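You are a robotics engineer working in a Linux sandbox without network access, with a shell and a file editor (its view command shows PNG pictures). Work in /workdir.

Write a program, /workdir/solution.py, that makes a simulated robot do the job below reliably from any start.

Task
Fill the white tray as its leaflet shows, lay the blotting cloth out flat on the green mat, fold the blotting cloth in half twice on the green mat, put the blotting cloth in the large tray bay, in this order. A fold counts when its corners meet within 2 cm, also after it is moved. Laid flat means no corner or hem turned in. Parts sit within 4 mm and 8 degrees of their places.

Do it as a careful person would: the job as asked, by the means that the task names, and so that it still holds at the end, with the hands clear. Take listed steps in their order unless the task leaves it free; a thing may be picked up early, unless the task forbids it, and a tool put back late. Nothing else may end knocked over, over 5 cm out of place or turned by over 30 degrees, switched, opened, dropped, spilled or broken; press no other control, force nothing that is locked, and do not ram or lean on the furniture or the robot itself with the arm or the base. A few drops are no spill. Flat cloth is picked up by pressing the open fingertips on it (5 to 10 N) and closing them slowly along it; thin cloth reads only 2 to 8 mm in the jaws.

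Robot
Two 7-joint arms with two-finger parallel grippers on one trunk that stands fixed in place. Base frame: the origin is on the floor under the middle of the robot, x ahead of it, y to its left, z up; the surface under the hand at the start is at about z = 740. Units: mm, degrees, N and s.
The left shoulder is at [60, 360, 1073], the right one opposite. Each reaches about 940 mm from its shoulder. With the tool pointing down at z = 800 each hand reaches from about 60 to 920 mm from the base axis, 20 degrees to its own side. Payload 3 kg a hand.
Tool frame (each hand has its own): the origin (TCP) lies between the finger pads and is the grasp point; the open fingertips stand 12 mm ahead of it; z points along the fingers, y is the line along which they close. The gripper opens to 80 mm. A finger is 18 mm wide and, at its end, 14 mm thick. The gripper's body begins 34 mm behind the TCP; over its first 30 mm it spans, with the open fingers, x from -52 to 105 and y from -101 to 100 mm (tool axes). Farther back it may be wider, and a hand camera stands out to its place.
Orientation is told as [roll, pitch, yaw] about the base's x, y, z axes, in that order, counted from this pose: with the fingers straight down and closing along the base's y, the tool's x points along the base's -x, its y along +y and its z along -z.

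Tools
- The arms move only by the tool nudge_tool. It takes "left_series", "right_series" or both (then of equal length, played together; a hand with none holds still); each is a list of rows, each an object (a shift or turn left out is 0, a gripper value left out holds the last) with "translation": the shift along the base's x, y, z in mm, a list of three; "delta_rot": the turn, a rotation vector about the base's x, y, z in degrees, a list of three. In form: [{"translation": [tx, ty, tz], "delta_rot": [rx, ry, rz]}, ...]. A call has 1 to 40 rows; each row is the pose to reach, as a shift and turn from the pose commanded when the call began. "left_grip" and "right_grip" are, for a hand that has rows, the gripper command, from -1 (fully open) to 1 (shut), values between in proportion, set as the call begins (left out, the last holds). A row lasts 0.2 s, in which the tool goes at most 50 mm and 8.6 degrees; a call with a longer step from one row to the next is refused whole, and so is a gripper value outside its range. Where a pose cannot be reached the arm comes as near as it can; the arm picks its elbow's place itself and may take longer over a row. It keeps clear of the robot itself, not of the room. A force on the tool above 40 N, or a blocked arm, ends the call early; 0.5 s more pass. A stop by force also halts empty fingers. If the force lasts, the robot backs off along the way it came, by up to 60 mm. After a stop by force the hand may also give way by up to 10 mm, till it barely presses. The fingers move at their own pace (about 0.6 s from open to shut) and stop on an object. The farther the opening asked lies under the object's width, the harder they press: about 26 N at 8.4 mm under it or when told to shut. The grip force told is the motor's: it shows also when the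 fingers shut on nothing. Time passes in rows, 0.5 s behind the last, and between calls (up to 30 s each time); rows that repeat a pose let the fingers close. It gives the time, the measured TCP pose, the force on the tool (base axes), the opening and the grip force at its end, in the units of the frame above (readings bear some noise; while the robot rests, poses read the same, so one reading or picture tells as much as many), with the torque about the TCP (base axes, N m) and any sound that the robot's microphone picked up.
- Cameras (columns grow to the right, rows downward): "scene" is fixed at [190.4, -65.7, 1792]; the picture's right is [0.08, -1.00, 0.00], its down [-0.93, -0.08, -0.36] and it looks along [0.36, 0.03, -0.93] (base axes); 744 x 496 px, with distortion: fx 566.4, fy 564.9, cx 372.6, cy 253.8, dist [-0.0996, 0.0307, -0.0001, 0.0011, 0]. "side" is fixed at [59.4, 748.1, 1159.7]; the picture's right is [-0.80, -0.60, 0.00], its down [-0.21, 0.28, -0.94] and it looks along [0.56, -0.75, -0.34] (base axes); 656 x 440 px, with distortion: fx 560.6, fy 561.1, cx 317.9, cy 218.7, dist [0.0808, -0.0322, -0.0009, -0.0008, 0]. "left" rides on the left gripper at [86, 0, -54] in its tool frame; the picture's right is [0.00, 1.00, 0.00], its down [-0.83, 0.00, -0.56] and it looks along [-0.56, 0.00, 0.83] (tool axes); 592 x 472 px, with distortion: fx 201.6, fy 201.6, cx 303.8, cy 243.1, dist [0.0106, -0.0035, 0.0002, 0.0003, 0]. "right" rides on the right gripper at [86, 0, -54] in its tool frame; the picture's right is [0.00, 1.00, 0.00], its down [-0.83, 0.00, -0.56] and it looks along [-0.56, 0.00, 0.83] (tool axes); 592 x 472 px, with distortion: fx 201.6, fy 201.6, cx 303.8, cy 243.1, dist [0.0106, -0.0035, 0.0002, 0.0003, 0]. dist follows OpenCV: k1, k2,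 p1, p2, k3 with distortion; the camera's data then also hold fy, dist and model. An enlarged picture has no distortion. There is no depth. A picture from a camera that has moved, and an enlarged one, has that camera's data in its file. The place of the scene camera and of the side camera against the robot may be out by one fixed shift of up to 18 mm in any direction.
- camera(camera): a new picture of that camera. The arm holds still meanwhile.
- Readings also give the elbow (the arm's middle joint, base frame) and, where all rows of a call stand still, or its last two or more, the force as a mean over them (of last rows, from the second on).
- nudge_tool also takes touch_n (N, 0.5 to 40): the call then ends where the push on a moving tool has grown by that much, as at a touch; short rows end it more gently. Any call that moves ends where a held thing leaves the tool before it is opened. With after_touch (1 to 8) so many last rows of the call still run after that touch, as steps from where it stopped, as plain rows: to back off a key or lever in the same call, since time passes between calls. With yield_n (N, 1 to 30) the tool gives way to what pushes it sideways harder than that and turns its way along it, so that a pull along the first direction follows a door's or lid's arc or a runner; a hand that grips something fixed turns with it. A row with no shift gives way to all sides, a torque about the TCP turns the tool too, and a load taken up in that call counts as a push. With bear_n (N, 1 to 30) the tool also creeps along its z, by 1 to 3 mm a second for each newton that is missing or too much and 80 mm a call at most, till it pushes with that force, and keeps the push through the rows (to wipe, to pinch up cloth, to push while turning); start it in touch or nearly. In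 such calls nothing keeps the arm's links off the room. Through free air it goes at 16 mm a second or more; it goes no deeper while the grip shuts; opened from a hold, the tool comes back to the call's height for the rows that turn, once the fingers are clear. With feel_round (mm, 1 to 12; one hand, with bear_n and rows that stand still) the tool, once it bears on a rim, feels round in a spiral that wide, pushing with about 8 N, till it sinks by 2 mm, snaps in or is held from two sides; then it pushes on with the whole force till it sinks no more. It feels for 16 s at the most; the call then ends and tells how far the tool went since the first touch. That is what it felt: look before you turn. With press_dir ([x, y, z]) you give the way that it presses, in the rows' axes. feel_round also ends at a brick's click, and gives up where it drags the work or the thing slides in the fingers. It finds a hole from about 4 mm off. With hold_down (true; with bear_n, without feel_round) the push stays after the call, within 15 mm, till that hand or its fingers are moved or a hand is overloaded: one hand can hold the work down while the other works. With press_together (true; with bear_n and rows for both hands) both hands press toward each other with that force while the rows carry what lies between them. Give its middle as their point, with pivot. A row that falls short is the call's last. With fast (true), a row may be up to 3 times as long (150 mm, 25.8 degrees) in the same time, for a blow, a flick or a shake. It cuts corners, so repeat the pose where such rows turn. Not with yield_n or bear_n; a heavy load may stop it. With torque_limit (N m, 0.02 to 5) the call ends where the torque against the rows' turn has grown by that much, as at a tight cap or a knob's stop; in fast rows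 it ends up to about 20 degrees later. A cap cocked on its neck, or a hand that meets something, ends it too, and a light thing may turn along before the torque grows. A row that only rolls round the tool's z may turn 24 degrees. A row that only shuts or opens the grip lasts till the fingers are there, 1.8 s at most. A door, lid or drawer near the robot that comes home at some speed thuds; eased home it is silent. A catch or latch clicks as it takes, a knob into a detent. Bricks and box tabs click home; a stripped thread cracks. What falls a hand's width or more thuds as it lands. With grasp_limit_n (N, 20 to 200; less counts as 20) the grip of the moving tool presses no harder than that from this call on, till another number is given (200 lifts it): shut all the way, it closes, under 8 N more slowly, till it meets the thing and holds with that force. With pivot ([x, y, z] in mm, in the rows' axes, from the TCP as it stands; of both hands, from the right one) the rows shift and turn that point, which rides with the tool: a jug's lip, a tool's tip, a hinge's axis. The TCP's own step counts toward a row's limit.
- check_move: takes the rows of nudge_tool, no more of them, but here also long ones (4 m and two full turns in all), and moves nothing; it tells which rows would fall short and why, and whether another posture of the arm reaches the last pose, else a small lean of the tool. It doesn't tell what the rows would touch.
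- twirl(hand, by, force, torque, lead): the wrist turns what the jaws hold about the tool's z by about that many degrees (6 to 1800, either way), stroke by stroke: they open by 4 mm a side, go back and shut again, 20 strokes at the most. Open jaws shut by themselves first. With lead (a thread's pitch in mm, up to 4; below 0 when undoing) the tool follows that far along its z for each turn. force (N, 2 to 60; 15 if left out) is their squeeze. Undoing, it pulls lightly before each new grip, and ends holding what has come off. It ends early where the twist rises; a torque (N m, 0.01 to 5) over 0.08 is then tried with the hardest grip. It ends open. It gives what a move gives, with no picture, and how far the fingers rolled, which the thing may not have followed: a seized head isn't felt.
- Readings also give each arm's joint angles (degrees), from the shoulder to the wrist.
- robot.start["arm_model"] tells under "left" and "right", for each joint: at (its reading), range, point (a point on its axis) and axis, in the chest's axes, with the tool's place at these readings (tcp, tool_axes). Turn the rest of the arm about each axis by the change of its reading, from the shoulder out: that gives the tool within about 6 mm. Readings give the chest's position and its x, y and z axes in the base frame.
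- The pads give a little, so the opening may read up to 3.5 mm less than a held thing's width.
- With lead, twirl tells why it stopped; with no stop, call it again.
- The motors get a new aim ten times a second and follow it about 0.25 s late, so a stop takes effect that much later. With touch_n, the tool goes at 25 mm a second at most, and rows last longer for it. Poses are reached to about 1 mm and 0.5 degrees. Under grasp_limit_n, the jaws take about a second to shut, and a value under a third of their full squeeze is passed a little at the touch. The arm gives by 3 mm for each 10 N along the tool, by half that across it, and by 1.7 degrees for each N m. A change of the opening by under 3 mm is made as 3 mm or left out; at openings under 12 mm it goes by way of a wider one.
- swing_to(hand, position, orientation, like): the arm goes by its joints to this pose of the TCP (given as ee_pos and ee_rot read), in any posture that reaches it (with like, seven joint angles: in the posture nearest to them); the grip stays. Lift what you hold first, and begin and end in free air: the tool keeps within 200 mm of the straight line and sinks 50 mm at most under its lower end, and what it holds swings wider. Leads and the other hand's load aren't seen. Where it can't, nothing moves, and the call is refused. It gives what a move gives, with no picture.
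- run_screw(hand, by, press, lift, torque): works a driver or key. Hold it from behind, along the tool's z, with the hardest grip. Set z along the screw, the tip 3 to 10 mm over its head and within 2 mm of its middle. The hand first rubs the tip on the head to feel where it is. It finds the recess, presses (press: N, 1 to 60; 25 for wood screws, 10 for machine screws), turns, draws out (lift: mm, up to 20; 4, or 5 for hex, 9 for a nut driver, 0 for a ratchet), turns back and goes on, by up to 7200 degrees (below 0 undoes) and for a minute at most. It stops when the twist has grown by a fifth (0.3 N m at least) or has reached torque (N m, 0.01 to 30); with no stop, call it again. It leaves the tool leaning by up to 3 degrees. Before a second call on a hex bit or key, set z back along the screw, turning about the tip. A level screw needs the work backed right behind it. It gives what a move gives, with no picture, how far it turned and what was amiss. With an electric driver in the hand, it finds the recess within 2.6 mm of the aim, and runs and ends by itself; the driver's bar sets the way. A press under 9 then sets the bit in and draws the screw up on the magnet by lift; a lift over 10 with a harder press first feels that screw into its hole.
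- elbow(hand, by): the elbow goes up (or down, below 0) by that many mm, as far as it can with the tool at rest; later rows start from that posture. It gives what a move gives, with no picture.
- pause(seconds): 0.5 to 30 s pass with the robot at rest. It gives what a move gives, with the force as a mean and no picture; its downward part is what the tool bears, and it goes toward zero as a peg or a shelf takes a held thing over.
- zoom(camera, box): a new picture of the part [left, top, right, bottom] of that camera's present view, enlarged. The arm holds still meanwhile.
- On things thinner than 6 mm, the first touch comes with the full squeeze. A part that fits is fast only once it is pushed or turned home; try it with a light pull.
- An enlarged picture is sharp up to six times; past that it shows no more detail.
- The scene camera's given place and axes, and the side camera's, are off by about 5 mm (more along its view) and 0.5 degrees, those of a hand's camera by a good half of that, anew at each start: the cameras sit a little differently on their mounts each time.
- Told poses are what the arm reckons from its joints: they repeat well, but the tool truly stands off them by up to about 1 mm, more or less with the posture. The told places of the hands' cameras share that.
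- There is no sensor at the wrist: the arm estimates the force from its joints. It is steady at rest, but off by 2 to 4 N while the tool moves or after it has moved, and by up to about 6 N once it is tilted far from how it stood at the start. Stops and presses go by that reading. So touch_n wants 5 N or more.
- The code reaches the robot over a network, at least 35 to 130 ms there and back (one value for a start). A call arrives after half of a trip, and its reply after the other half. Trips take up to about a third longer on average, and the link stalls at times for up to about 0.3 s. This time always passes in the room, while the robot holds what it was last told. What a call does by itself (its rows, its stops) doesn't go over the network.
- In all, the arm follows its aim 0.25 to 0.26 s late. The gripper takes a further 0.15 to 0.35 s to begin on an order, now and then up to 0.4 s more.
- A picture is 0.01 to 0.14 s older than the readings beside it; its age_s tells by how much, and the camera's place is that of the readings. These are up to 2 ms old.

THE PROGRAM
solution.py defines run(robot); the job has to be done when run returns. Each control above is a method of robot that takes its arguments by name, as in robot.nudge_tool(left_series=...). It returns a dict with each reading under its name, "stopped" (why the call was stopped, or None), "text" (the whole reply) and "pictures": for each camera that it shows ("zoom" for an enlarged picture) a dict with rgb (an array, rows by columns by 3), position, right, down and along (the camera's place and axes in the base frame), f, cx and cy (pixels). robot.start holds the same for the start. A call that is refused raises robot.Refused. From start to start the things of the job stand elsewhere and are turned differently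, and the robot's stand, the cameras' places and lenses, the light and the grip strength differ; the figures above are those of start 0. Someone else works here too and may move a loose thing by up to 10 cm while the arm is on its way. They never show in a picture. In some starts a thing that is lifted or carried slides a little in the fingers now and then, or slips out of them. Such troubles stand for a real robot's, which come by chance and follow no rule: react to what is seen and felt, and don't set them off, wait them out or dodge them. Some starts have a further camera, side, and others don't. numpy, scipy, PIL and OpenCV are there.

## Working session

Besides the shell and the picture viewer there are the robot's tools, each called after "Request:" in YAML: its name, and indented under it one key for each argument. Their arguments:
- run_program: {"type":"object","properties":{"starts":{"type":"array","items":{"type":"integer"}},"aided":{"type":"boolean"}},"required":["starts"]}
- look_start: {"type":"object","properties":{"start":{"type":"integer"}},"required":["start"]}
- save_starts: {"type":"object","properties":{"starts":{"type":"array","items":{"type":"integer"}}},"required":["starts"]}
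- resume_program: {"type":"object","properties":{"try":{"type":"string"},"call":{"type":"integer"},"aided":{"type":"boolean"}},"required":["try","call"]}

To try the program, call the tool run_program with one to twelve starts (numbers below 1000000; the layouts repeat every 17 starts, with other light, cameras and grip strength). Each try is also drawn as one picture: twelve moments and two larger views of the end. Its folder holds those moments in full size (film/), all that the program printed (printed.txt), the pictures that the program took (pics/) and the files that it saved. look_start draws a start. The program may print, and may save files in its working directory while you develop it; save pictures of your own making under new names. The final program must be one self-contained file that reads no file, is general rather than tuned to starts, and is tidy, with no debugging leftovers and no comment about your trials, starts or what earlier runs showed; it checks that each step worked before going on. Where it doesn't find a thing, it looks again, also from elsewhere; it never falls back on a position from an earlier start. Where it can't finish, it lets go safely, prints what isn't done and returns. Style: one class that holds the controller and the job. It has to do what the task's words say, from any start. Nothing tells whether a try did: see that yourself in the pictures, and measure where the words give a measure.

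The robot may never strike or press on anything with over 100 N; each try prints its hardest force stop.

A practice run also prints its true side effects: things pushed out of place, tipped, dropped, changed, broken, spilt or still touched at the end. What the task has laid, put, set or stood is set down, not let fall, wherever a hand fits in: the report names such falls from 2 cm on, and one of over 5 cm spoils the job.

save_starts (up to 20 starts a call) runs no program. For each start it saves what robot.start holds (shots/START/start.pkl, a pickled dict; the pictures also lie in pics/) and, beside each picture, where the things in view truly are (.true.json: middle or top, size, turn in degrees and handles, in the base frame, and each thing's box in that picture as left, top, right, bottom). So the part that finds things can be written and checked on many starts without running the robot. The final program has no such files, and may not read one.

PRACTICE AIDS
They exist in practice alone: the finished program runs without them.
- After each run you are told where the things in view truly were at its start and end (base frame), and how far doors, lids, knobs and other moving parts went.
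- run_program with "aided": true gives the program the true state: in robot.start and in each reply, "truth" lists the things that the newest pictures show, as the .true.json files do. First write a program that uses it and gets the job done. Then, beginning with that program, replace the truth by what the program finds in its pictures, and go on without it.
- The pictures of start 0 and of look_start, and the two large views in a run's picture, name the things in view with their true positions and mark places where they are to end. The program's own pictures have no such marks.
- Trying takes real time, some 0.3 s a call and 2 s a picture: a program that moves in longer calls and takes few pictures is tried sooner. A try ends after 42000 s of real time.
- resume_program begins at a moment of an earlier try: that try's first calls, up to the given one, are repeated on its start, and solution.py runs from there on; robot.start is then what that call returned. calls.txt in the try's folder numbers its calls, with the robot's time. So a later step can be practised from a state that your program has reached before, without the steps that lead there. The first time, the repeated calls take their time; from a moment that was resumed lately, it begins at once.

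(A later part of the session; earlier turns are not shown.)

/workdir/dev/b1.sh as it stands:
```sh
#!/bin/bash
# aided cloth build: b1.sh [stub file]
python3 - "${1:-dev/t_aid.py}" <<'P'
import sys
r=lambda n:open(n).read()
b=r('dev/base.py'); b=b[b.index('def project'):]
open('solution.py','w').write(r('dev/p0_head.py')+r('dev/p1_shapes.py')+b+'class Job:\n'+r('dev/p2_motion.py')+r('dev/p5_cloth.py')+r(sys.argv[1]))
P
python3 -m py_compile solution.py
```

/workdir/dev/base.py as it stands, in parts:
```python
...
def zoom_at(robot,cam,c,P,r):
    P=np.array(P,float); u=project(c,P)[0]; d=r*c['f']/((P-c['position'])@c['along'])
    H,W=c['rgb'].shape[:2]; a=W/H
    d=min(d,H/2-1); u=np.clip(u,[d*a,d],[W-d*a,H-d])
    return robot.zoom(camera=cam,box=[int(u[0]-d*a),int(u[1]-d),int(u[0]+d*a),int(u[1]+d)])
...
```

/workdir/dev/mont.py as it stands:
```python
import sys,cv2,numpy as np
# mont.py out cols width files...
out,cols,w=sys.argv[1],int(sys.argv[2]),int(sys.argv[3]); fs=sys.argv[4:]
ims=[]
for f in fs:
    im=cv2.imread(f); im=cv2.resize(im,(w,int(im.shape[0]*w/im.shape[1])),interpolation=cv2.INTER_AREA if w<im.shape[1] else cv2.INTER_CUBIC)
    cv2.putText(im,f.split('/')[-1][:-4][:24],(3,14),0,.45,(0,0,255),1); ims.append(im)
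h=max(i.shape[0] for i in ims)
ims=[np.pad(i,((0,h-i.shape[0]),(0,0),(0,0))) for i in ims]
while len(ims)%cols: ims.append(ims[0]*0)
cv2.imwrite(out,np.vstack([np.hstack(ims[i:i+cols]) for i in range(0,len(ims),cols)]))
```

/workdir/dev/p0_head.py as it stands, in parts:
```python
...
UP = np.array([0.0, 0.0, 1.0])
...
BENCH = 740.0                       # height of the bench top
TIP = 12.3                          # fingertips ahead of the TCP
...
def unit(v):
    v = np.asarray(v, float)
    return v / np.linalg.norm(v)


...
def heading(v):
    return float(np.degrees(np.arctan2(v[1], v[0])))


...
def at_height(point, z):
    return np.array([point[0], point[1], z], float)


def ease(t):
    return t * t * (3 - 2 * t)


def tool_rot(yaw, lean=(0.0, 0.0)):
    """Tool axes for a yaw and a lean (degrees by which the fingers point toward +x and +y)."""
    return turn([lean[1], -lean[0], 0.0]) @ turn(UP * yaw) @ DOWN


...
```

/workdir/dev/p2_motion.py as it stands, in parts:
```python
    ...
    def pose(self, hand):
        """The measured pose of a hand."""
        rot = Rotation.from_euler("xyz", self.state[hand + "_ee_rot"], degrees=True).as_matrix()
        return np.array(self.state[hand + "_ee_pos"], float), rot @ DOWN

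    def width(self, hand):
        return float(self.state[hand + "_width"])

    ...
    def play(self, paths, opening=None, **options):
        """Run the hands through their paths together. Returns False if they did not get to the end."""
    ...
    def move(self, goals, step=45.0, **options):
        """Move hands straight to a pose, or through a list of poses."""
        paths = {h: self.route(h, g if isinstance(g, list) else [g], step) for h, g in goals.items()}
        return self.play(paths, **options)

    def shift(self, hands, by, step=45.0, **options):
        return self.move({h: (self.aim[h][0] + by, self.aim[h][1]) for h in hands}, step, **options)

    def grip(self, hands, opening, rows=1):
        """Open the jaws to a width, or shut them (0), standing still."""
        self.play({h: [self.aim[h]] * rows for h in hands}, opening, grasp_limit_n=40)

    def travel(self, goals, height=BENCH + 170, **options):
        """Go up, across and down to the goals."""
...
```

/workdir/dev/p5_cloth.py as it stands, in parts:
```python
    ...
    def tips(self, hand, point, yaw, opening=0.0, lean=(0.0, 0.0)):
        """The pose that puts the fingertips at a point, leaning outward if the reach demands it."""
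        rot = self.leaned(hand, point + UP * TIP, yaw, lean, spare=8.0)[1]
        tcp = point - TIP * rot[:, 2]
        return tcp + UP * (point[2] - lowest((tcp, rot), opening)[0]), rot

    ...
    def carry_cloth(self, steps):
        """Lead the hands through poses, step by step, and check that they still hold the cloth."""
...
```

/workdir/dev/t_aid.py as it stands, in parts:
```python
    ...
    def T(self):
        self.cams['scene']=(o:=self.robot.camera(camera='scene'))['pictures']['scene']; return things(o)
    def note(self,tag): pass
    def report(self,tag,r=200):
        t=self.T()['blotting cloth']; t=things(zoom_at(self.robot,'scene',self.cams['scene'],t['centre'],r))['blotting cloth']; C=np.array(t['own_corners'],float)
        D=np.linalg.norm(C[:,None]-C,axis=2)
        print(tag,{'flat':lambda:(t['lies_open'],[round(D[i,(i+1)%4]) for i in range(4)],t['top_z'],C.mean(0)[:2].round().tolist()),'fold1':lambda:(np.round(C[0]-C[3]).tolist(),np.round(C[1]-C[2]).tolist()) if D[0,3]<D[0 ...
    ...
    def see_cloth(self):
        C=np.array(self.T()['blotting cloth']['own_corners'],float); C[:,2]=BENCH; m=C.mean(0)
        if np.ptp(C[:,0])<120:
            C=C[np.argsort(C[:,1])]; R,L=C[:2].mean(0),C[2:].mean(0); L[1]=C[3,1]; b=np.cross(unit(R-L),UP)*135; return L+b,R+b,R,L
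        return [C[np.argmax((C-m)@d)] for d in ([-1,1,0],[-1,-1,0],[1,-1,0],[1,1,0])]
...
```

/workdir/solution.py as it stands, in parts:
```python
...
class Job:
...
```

View /tmp/a.png

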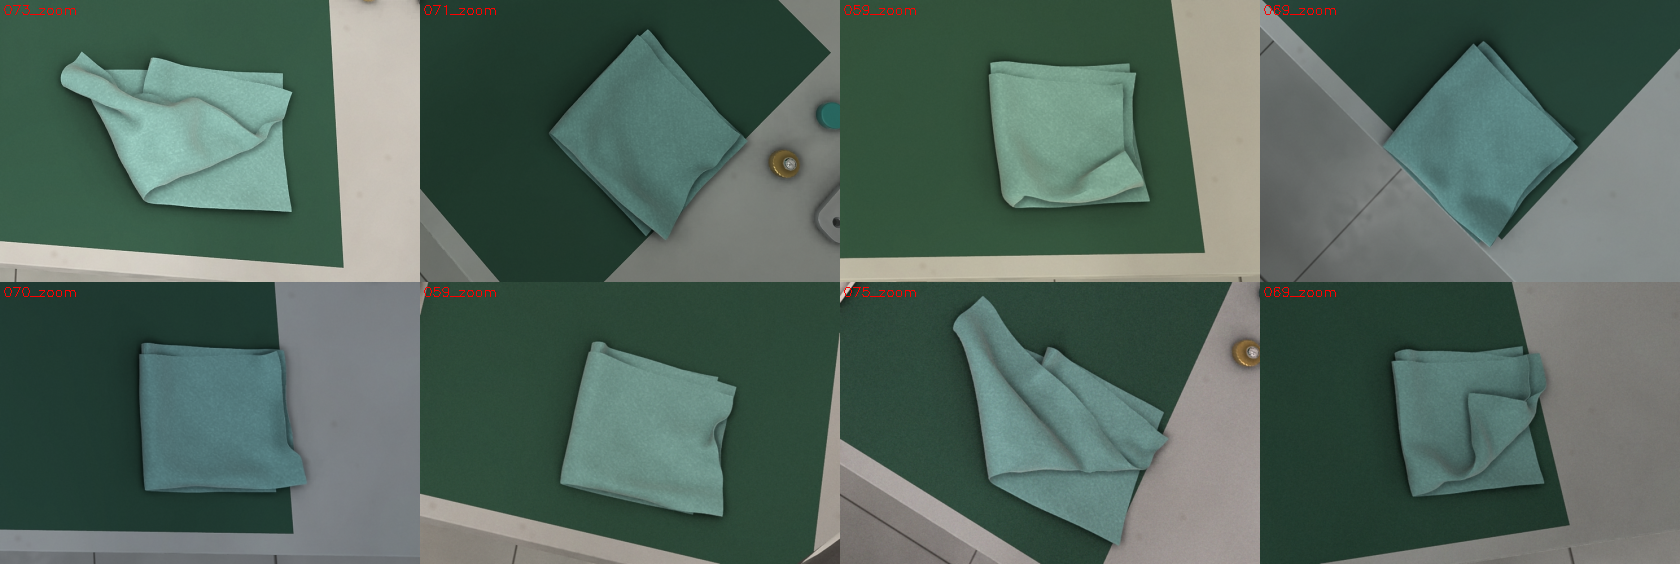

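View /tmp/b.png

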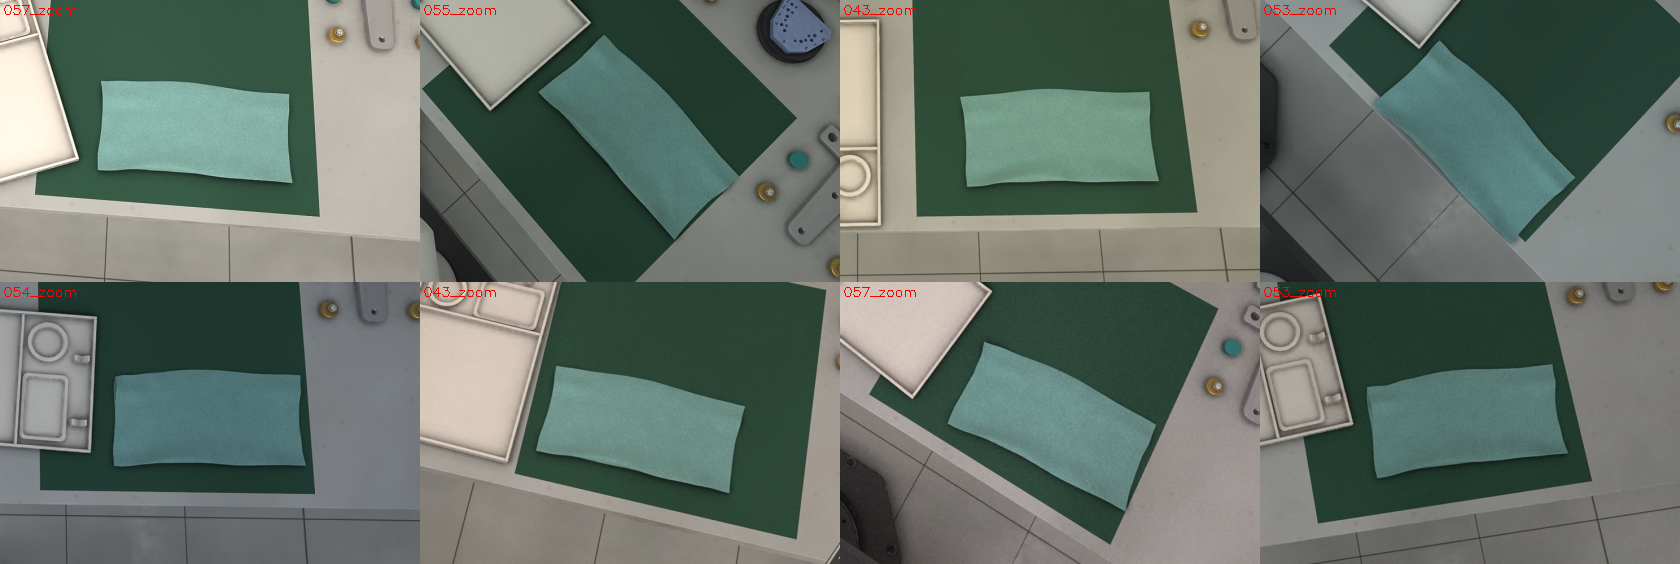

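```bash
cd /workdir && grep -n "zoom\|camera" runs/034_start0/calls.txt | tr '\n' ';'; cat > dev/t_f2.py <<'E'
    def snap(self,p,r=150):
        self.robot.zoom(camera='right',box=[150,200,460,440])
        if 'side' in self.robot.start['pictures'] or True:
            if 'side' not in self.cams: self.cams['side']=self.robot.camera(camera='side')['pictures']['side']
            zoom_at(self.robot,'side',self.cams['side'],p,r)
    def run(self):
        hand, opening, inset = "right", 46, 46
        near_left, near_right, far_right, far_left = self.see_cloth()
        along = unit(far_right - far_left); mid=(near_left+far_right)/2+UP*30
        back, yaw = np.cross(along, UP), heading(along) + 270
        spot = far_left + back * inset + along * (opening / 2 - 4)
        tilted = tool_rot(yaw, along[:2] * np.degrees(1.15 / (opening + 14.5)))
        self.travel({hand: (spot + UP * (TIP + 18), tilted)}, opening=opening)
        self.move({hand: (spot + UP * (TIP - 5), tilted)}, 6)
        print(self.state['right_wrist_force'],self.state['right_ee_rot'],self.pose(hand)[0]); self.snap(mid)
        start = self.aim[hand][0]
        self.play({hand: [(start + along * (opening / 2 - 2) * k, tilted) for k in (0.1, 0.45, 0.8, 1, 1, 1)]},0, grasp_limit_n=40)
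        print(self.state['stopped'],self.state['right_wrist_force'],self.state['right_ee_rot'],self.pose(hand)[0],self.width(hand))
        self.grip([hand], 0); self.snap(mid)
        start = at_height(self.aim[hand][0], BENCH + 6)
        end = far_right + back * inset - along * (opening - 13) + UP * 14
        S=[{hand: self.tips(hand, start + (end - start) * k + UP * 74 * np.sin(np.pi * k), yaw)} for k in ease(np.arange(1, 21) / 20)]
        for a,b in ((0,5),(5,9),(9,12),(12,15),(15,20)):
            self.carry_cloth(S[a:b]); self.snap(mid); print(self.width(hand),end=' ')
        self.grip([hand], 40, 3); self.snap(mid)
        self.shift([hand], -UP * 2, 6)
        self.shift([hand], along * 60, 6); self.snap(mid)
        self.report('fold2',130)
def run(robot): Job(robot).run()
E
cat > dev/b2.sh <<'E'
#!/bin/bash
# aided resume test: b2.sh test.py (its run replaces that of t_aid.py)
sed '/^    def run(self)/,$d' dev/t_aid.py > /tmp/stub.py; cat $1 >> /tmp/stub.py; bash dev/b1.sh /tmp/stub.py
E
bash dev/b2.sh dev/t_f2.py; pip list 2>/dev/null | wc -l; nproc
```

```text
2:2 3.4 s camera;3:3 3.5 s camera;12:12 20.8 s camera;13:13 20.9 s camera;29:29 76.9 s camera;30:30 77.0 s zoom;31:31 77.1 s camera;41:41 109.1 s camera;42:42 109.2 s zoom;43:43 109.3 s camera;54:54 134.2 s camera;55:55 134.3 s zoom;56:56 134.4 s camera;0
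2
```

Request:
resume_program:
  try: "034_start0"
  call: 42
  aided: true

```text
start 0: the program ran to its end; ended at 132 s after 34 calls; force stops 0; side effects: bu cloth is still touched; picture: runs/035_start0/film.png
truly, at the start (base frame, mm): build-up tray middle [523.0, 42.0, 752.0], turned 110.0 degrees; welled mixing plate middle [729.0, 245.0, 747.0], turned 1.0 degrees; rinsing cup middle [709.0, 353.0, 765.0], turned -118.0 degrees; build-up brush middle [740.0, 14.0, 763.0], turned -89.0 degrees; blotting cloth middle [522.0, 296.0, 742.0], its own corners [[376.0, 333.0, 741.0], [398.0, 206.0, 741.0], [655.0, 198.0, 741.0], [606.0, 227.0, 752.0]], 59% lying open; green mat top [555.0, -255.0, 740.0], turned -90.0 degrees; large tray bay top [472.0, 24.0, 744.0], turned 110.0 degrees; premolar section middle [800.0, -103.0, 762.0], turned -90.0 degrees; premolar die middle [800.0, -144.0, 760.0], turned -90.0 degrees; wooden brush rest middle [739.0, 27.0, 752.0], turned -89.0 degrees; incisor section middle [801.0, -186.0, 763.0], turned -90.0 degrees; molar die middle [800.0, -228.0, 760.0], turned -90.0 degrees; double molar section middle [845.0, -102.0, 762.0], turned -90.0 degrees; canine die middle [845.0, -144.0, 760.0], turned -90.0 degrees; single molar section middle [845.0, -186.0, 762.0], turned -90.0 degrees
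truly, at the end (base frame, mm): build-up tray middle [523.0, 36.0, 752.0], turned 110.0 degrees; welled mixing plate middle [729.0, 245.0, 747.0], turned 1.0 degrees; rinsing cup middle [709.0, 353.0, 765.0], turned -118.0 degrees; build-up brush middle [740.0, 14.0, 763.0], turned -89.0 degrees; blotting cloth middle [472.0, -368.0, 744.0], its own corners [[535.0, -413.0, 741.0], [542.0, -416.0, 742.0], [534.0, -450.0, 741.0], [520.0, -436.0, 744.0]], 27% lying open; green mat top [555.0, -255.0, 740.0], turned -90.0 degrees; large tray bay top [472.0, 17.0, 744.0], turned 110.0 degrees; ball nut middle [635.0, -493.0, 752.0], turned -90.0 degrees; joint cover middle [702.0, -493.0, 747.0], turned -90.0 degrees; ball nut middle [635.0, -627.0, 752.0], turned -90.0 degrees; upper articulator frame middle [697.0, -560.0, 745.0], turned -90.0 degrees; joint cover middle [702.0, -627.0, 747.0], turned -90.0 degrees; articulator crossbar middle [820.0, -555.0, 745.0], turned -90.0 degrees; numbered cast base middle [840.0, -360.0, 757.0], turned -90.0 degrees; molar die middle [800.0, -228.0, 760.0], turned -90.0 degrees; lower articulator frame middle [727.0, -740.0, 791.0], turned -90.0 degrees
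[-5.3, -5.1, 18.8] [1.2, -0.1, 179.9] [ 487.  -159.3  753.5]
None [0.7, 0.3, 14.7] [1.0, 0.4, -179.7] [ 488.9 -178.2  753.7] 8.7
2.7 2.7 2.7 2.7 2.7 fold2 (37, [[2, 16, -1], [9, 13, 0], [1, -21, -1], [-13, -7, 2]], 760.0)
```

```bash
cd /workdir; Z=($(ls runs/035_start0/pics/*zoom.png)); echo ${#Z[@]}; R="";S=""; for i in 0 2 4 6 8 10 12 14 16; do R="$R ${Z[$i]}"; S="$S ${Z[$((i+1))]}"; done; python3 dev/mont.py /tmp/a.png 5 330 $R ${Z[18]}; python3 dev/mont.py /tmp/b.png 5 330 $S
```

```text
20
```

View /tmp/a.png

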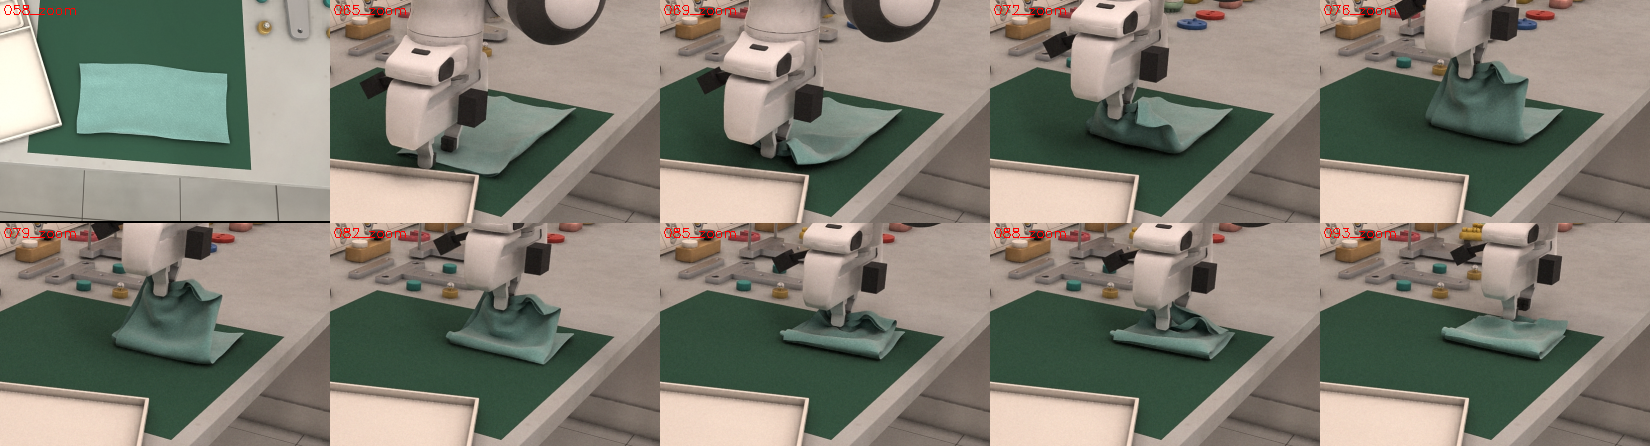

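View /tmp/b.png

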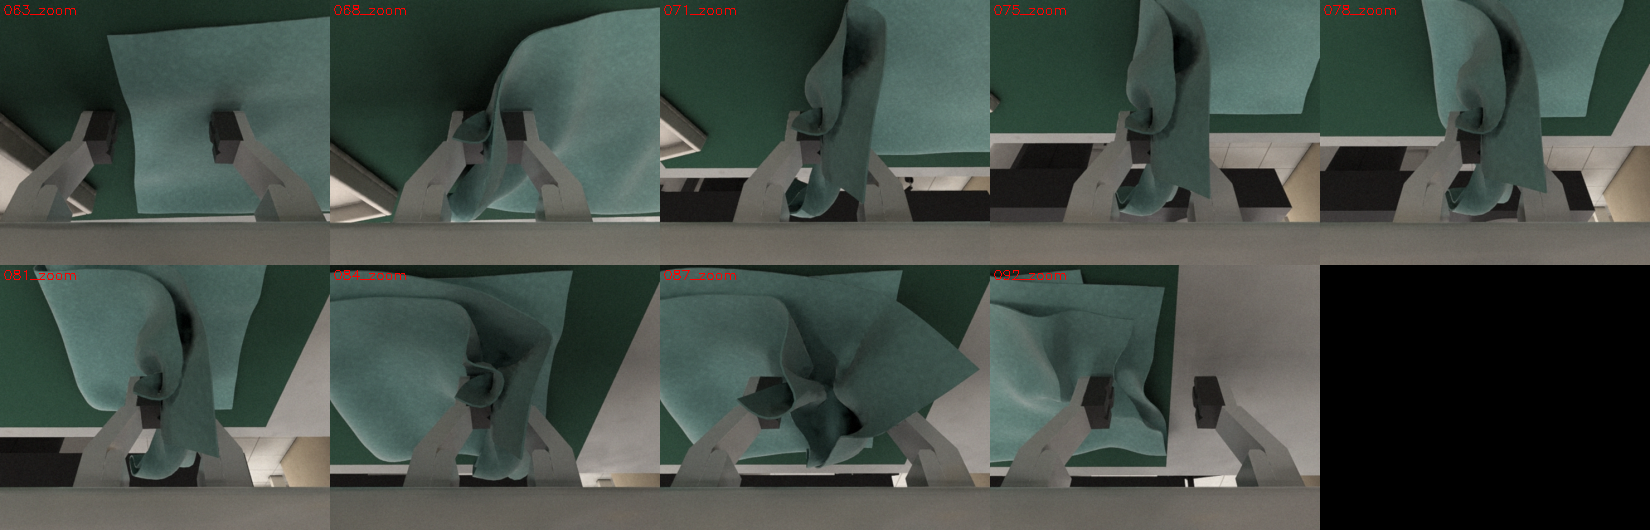

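```bash
cd /workdir
cat dev/edge.py dev/meas1.py dev/base.py | cut -c1-240
```

```text
import numpy as np, cv2
from scipy.spatial.transform import Rotation as Rot
from scipy.optimize import least_squares
from scipy.ndimage import map_coordinates
from base import project
def moved(c,x):
    c=dict(c); R=Rot.from_rotvec(np.radians(x[3:6])).as_matrix()
    c['position']=c['position']+x[:3]
    for k in('right','down','along'): c[k]=R@c[k]
    return c
def seg(a,b,step=6):
    a,b=np.array(a,float),np.array(b,float); n=max(2,int(np.linalg.norm(b-a)/step)); t=(np.arange(n)+.5)/n
    return a+t[:,None]*(b-a),np.tile((b-a)/np.linalg.norm(b-a),(n,1))
def measure(c,img,P,T,r):
    u=project(c,P); t=project(c,P+T*.5)-u; t/=np.linalg.norm(t,axis=1)[:,None]; n=np.stack([t[:,1],-t[:,0]],1)
    s=np.arange(-r-1,r+1.01,.5); q=u[:,None]+s[None,:,None]*n[:,None]
    pr=sum(map_coordinates(img,[q[...,1]+k*t[:,1:],q[...,0]+k*t[:,:1]],order=1,mode='nearest') for k in(-1.5,0,1.5))/3
    g=pr[:,3:-1]-pr[:,1:-3]; i=np.clip(g.argmax(1),1,g.shape[1]-2); k=np.arange(len(P))
    a,b,d=g[k,i-1],g[k,i],g[k,i+1]; off=s[2:-2][i]+.5*np.clip(.5*(a-d)/np.minimum(a-2*b+d,-1e-6),-1,1)
    H,W=img.shape; ok=(u[:,0]>r)&(u[:,0]<W-r)&(u[:,1]>r)&(u[:,1]<H-r)
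    return u+off[:,None]*n,n,b*ok
def ortho(c,f,xs,ys):
    U,V=np.meshgrid(xs,ys); uv=project(c,f(U.ravel(),V.ravel())).reshape(*U.shape,2).astype('f4')
    return cv2.remap(c['rgb'],uv[...,0],uv[...,1],cv2.INTER_CUBIC)
def gray(c): return cv2.GaussianBlur(c['rgb'].astype('f4').mean(2),(0,0),.7)
def line(a,b,n):
    a,b=np.array(a,float),np.array(b,float); t=(np.arange(n)+.5)/n
    return np.c_[a+t[:,None]*(b-a),np.tile((b-a)/np.linalg.norm(b-a),(n,1))]
def box(w,h,z,cx=0,cy=0,sign=1,n=24,trim=6):
    x,y=w/2,h/2; S=[((-x+trim,-y),(x-trim,-y)),((x,-y+trim),(x,y-trim)),((x-trim,y),(-x+trim,y)),((-x,y-trim),(-x,-y+trim))]
    E=np.vstack([line((a[0]+cx,a[1]+cy,z),(b[0]+cx,b[1]+cy,z),n) for a,b in S]); E[:,3:]*=sign; return E
def circ(r,z,cx=0,cy=0,sign=1,n=40):
    a=np.arange(n)*2*np.pi/n; return np.c_[cx+r*np.cos(a),cy+r*np.sin(a),0*a+z,-sign*np.sin(a),sign*np.cos(a),0*a]
def put(x,E):
    R=Rot.from_euler('z',x[2],degrees=True).as_matrix(); return E[:,:3]@R.T+[x[0],x[1],740],E[:,3:]@R.T
import pickle,glob,cv2,numpy as np,sys
sys.path.insert(0,'dev')
from base import *; from edge import *
D=pickle.load(open('runs/007_start6/close.pkl','rb'))
S0=dict(h=16,w=4,vd=-45,hd=16,wd=4,pu=-39,pv=-85,pw=98,ph=68,pz=10,piw=88,pih=58,ru=59,rv=-85,ro=30,ri=24,rz=11)
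K=list(S0)
def tray(p):
    s=dict(zip(K,p)); globals().update(s)
    return np.vstack([box(204,310,h),box(204-2*w,310-2*w,h,sign=-1),line((-92,vd-wd/2,hd),(92,vd-wd/2,hd),24),line((92,vd+wd/2,hd),(-92,vd+wd/2,hd),24),
      box(pw,ph,pz,pu,pv,n=12,trim=10),box(piw,pih,pz,pu,pv,-1,n=12),circ(ro,rz,ru,rv),circ(ri,rz,ru,rv,-1)])
def cam(n,x):
    c=D[n]['pic']
    if n[0]=='z': return moved(c,x[:6])
    R=rot_of(D[n]['state']['left_ee_rot']); return moved(c,np.r_[R@x[9:12],R@x[12:15]])
def model(n,x):
    if n=='z_mat': return put([605,-205,0],box(390,400,0,sign=-1,n=50))
    return put(x[6:9],tray(x[15:]))
x0=np.zeros(15+len(K)); x0[6:9]=590,57,-89; x0[15:]=list(S0.values()); x=x0.copy()
sig=np.r_[[15]*3,[.5]*3,1,1,1,[3]*3,[.3]*3,[2]*len(K)]
names=['z_mat','z_tray','z_small','h0','h1','h2']
for it,r in enumerate([22,10,3,3,3,3,3,2,2,2]):
    M={}
    for n in names:
        if it<2 and n!='z_mat': continue
        c=cam(n,x); P,T=model(n,x); u,nn,g=measure(c,gray(D[n]['pic']),P,T,r*(1 if n in('z_tray','z_mat') else 2.5)); M[n]=(u,nn,g>3)
    def res(x):
        o=[(x-x0)/sig]
        for n,(u,nn,k) in M.items(): o.append((((project(cam(n,x),model(n,x)[0]) -u)*nn).sum(1))[k]/(.7 if it>1 else 3))
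        return np.concatenate(o)
    s=least_squares(res,x,loss='cauchy',max_nfev=15); x=s.x
print(np.round(x[:15],2),np.median(abs(s.fun))); print(dict(zip(K,np.round(x[15:],2).tolist())))
pickle.dump(x,open('/tmp/x6.pkl','wb'))
ims=[]
for n in('z_small','h1'):
    im=D[n]['pic']['rgb'][:,:,::-1].copy()
    for u in project(cam(n,x),model(n,x)[0]): cv2.circle(im,tuple((u*16).astype(int)),14,(0,0,255),-1,cv2.LINE_AA,4)
    ims.append(cv2.resize(im,(int(im.shape[1]*500/im.shape[0]),500)))
cv2.imwrite('/tmp/a.png',np.hstack(ims))
import numpy as np, cv2, pickle, json, time
from scipy.spatial.transform import Rotation as Rot
R0=np.diag([-1.,1,-1])
def rot_of(rpy): return Rot.from_euler('xyz',rpy,degrees=True).as_matrix()@R0
def rpy_of(R): return Rot.from_matrix(R@R0.T).as_euler('xyz',degrees=True)
class B:
    def __init__(s,robot):
        s.r=robot; s.last=robot.start; s.n=0
        s.cmd={h:(np.array(s.last[h+'_ee_pos']),rot_of(s.last[h+'_ee_rot'])) for h in('left','right')}
    def rows(s,h,p,R,n):
        p0,Rc=s.cmd[h]; d=np.array(p)-p0; w=Rot.from_matrix(R@Rc.T).as_rotvec(degrees=True)
        return [dict(translation=list(map(float,d*k/n)),delta_rot=list(map(float,w*k/n))) for k in range(1,n+1)]
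    def go(s,step=40,**kw):
        T={h:kw.pop(h) for h in('left','right') if h in kw}
        n=1
        for h,(p,rpy) in T.items():
            R=rot_of(rpy); p0,Rc=s.cmd[h]
            n=max(n,int(np.ceil(np.linalg.norm(np.array(p)-p0)/step)),int(np.ceil(np.degrees(Rot.from_matrix(R@Rc.T).magnitude())/8)))
        a={h+'_series':s.rows(h,p,rot_of(rpy),n) for h,(p,rpy) in T.items()}
        s.last=o=s.r.nudge_tool(**a,**kw)
        for h,(p,rpy) in T.items():
            s.cmd[h]=(np.array(p,float),rot_of(rpy)) if not o['stopped'] else (np.array(o[h+'_ee_pos']),rot_of(o[h+'_ee_rot']))
        return o
    def save(s,name,o): pickle.dump(o,open(name+'.pkl','wb'))
def project(c,P):
    P=np.atleast_2d(P)-c['position']; x=P@c['right']; y=P@c['down']; z=P@c['along']; x=x/z;y=y/z
    if c.get('dist') is not None:
        k1,k2,p1,p2,k3=c['dist']; r=x*x+y*y; g=1+k1*r+k2*r*r+k3*r**3
        x,y=x*g+2*p1*x*y+p2*(r+2*x*x),y*g+p1*(r+2*y*y)+2*p2*x*y
    return np.stack([c['f']*x+c['cx'],c.get('fy',c['f'])*y+c['cy']],1)
def gv(w): return float(np.clip(1-w/40.,-1,1))
def things(o): return {x['name']:x for x in o['truth']}
def st(o,h): return f"t={o['time_s']} {h} p={o[h+'_ee_pos']} r={o[h+'_ee_rot']} F={o[h+'_wrist_force']} w={o[h+'_width']} ff={o[h+'_finger_force']} stop={o['stopped']}"
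def zoom_at(robot,cam,c,P,r):
    P=np.array(P,float); u=project(c,P)[0]; d=r*c['f']/((P-c['position'])@c['along'])
    H,W=c['rgb'].shape[:2]; a=W/H
    d=min(d,H/2-1); u=np.clip(u,[d*a,d],[W-d*a,H-d])
    return robot.zoom(camera=cam,box=[int(u[0]-d*a),int(u[1]-d),int(u[0]+d*a),int(u[1]+d)])
def cl(o):
    t=things(o).get('blotting cloth')
    return None if t is None else {k:t[k] for k in t if k in('own_corners','top_z','lies_open')}
```

```bash
cd /workdir && cat > /tmp/a.py <<'E'
import pickle,cv2,numpy as np
D=pickle.load(open('runs/005_start8/survey.pkl','rb'))
ims=[]
for n,d in D.items():
    p=d['pic']; im=cv2.resize(p['rgb'][:,:,::-1],(330,240)); cv2.putText(im,n,(3,14),0,.5,(0,0,255),1); ims.append(im)
    print(n,p['rgb'].shape[:2],round(p['f']),end=' | ')
    if n[0] in 'lr': h='left' if n[0]=='l' else 'right'; print(d['state'][h+'_ee_pos'],d['state'][h+'_ee_rot'])
while len(ims)%5: ims.append(ims[0]*0)
cv2.imwrite('/tmp/a.png',np.vstack([np.hstack(ims[i:i+5]) for i in range(0,len(ims),5)]))
print(D['scene']['pic'].keys(), D['z_mat']['pic'].keys())
E
python3 /tmp/a.py
```

```text
scene (496, 744) 369 | z_tray (500, 744) 1335 | z_mat (500, 744) 930 | z_cloth (500, 744) 1532 | z_plate (500, 744) 2364 | z_cup (500, 744) 2351 | z_brush (500, 744) 2298 | z_back (500, 744) 942 | l_cup (472, 592) 202 | [704.8, 293.9, 930.0] [0.0, -11.6, 0.2]
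l_brush (472, 592) 202 | [708.6, 135.5, 930.3] [-0.2, -20.1, 0.0]
l0 (472, 592) 202 | [500.7, 70.9, 979.6] [0.0, 0.1, 0.1]
l1 (472, 592) 202 | [520.8, 90.8, 979.7] [-0.1, -0.1, -90.4]
l2 (472, 592) 202 | [540.3, 100.6, 979.3] [-0.1, -0.1, -170.0]
r0 (472, 592) 202 | [525.7, -155.1, 980.8] [0.0, 0.0, -0.1]
r1 (472, 592) 202 | [555.2, -155.2, 980.6] [0.0, -0.2, 90.0]
r2 (472, 592) 202 | [586.1, -154.8, 980.0] [0.1, -0.2, 170.3]
dict_keys(['position', 'right', 'down', 'along', 'f', 'cx', 'cy', 'fy', 'dist', 'model', 'age_s', 'rgb']) dict_keys(['position', 'right', 'down', 'along', 'f', 'cx', 'cy', 'age_s', 'rgb'])
```

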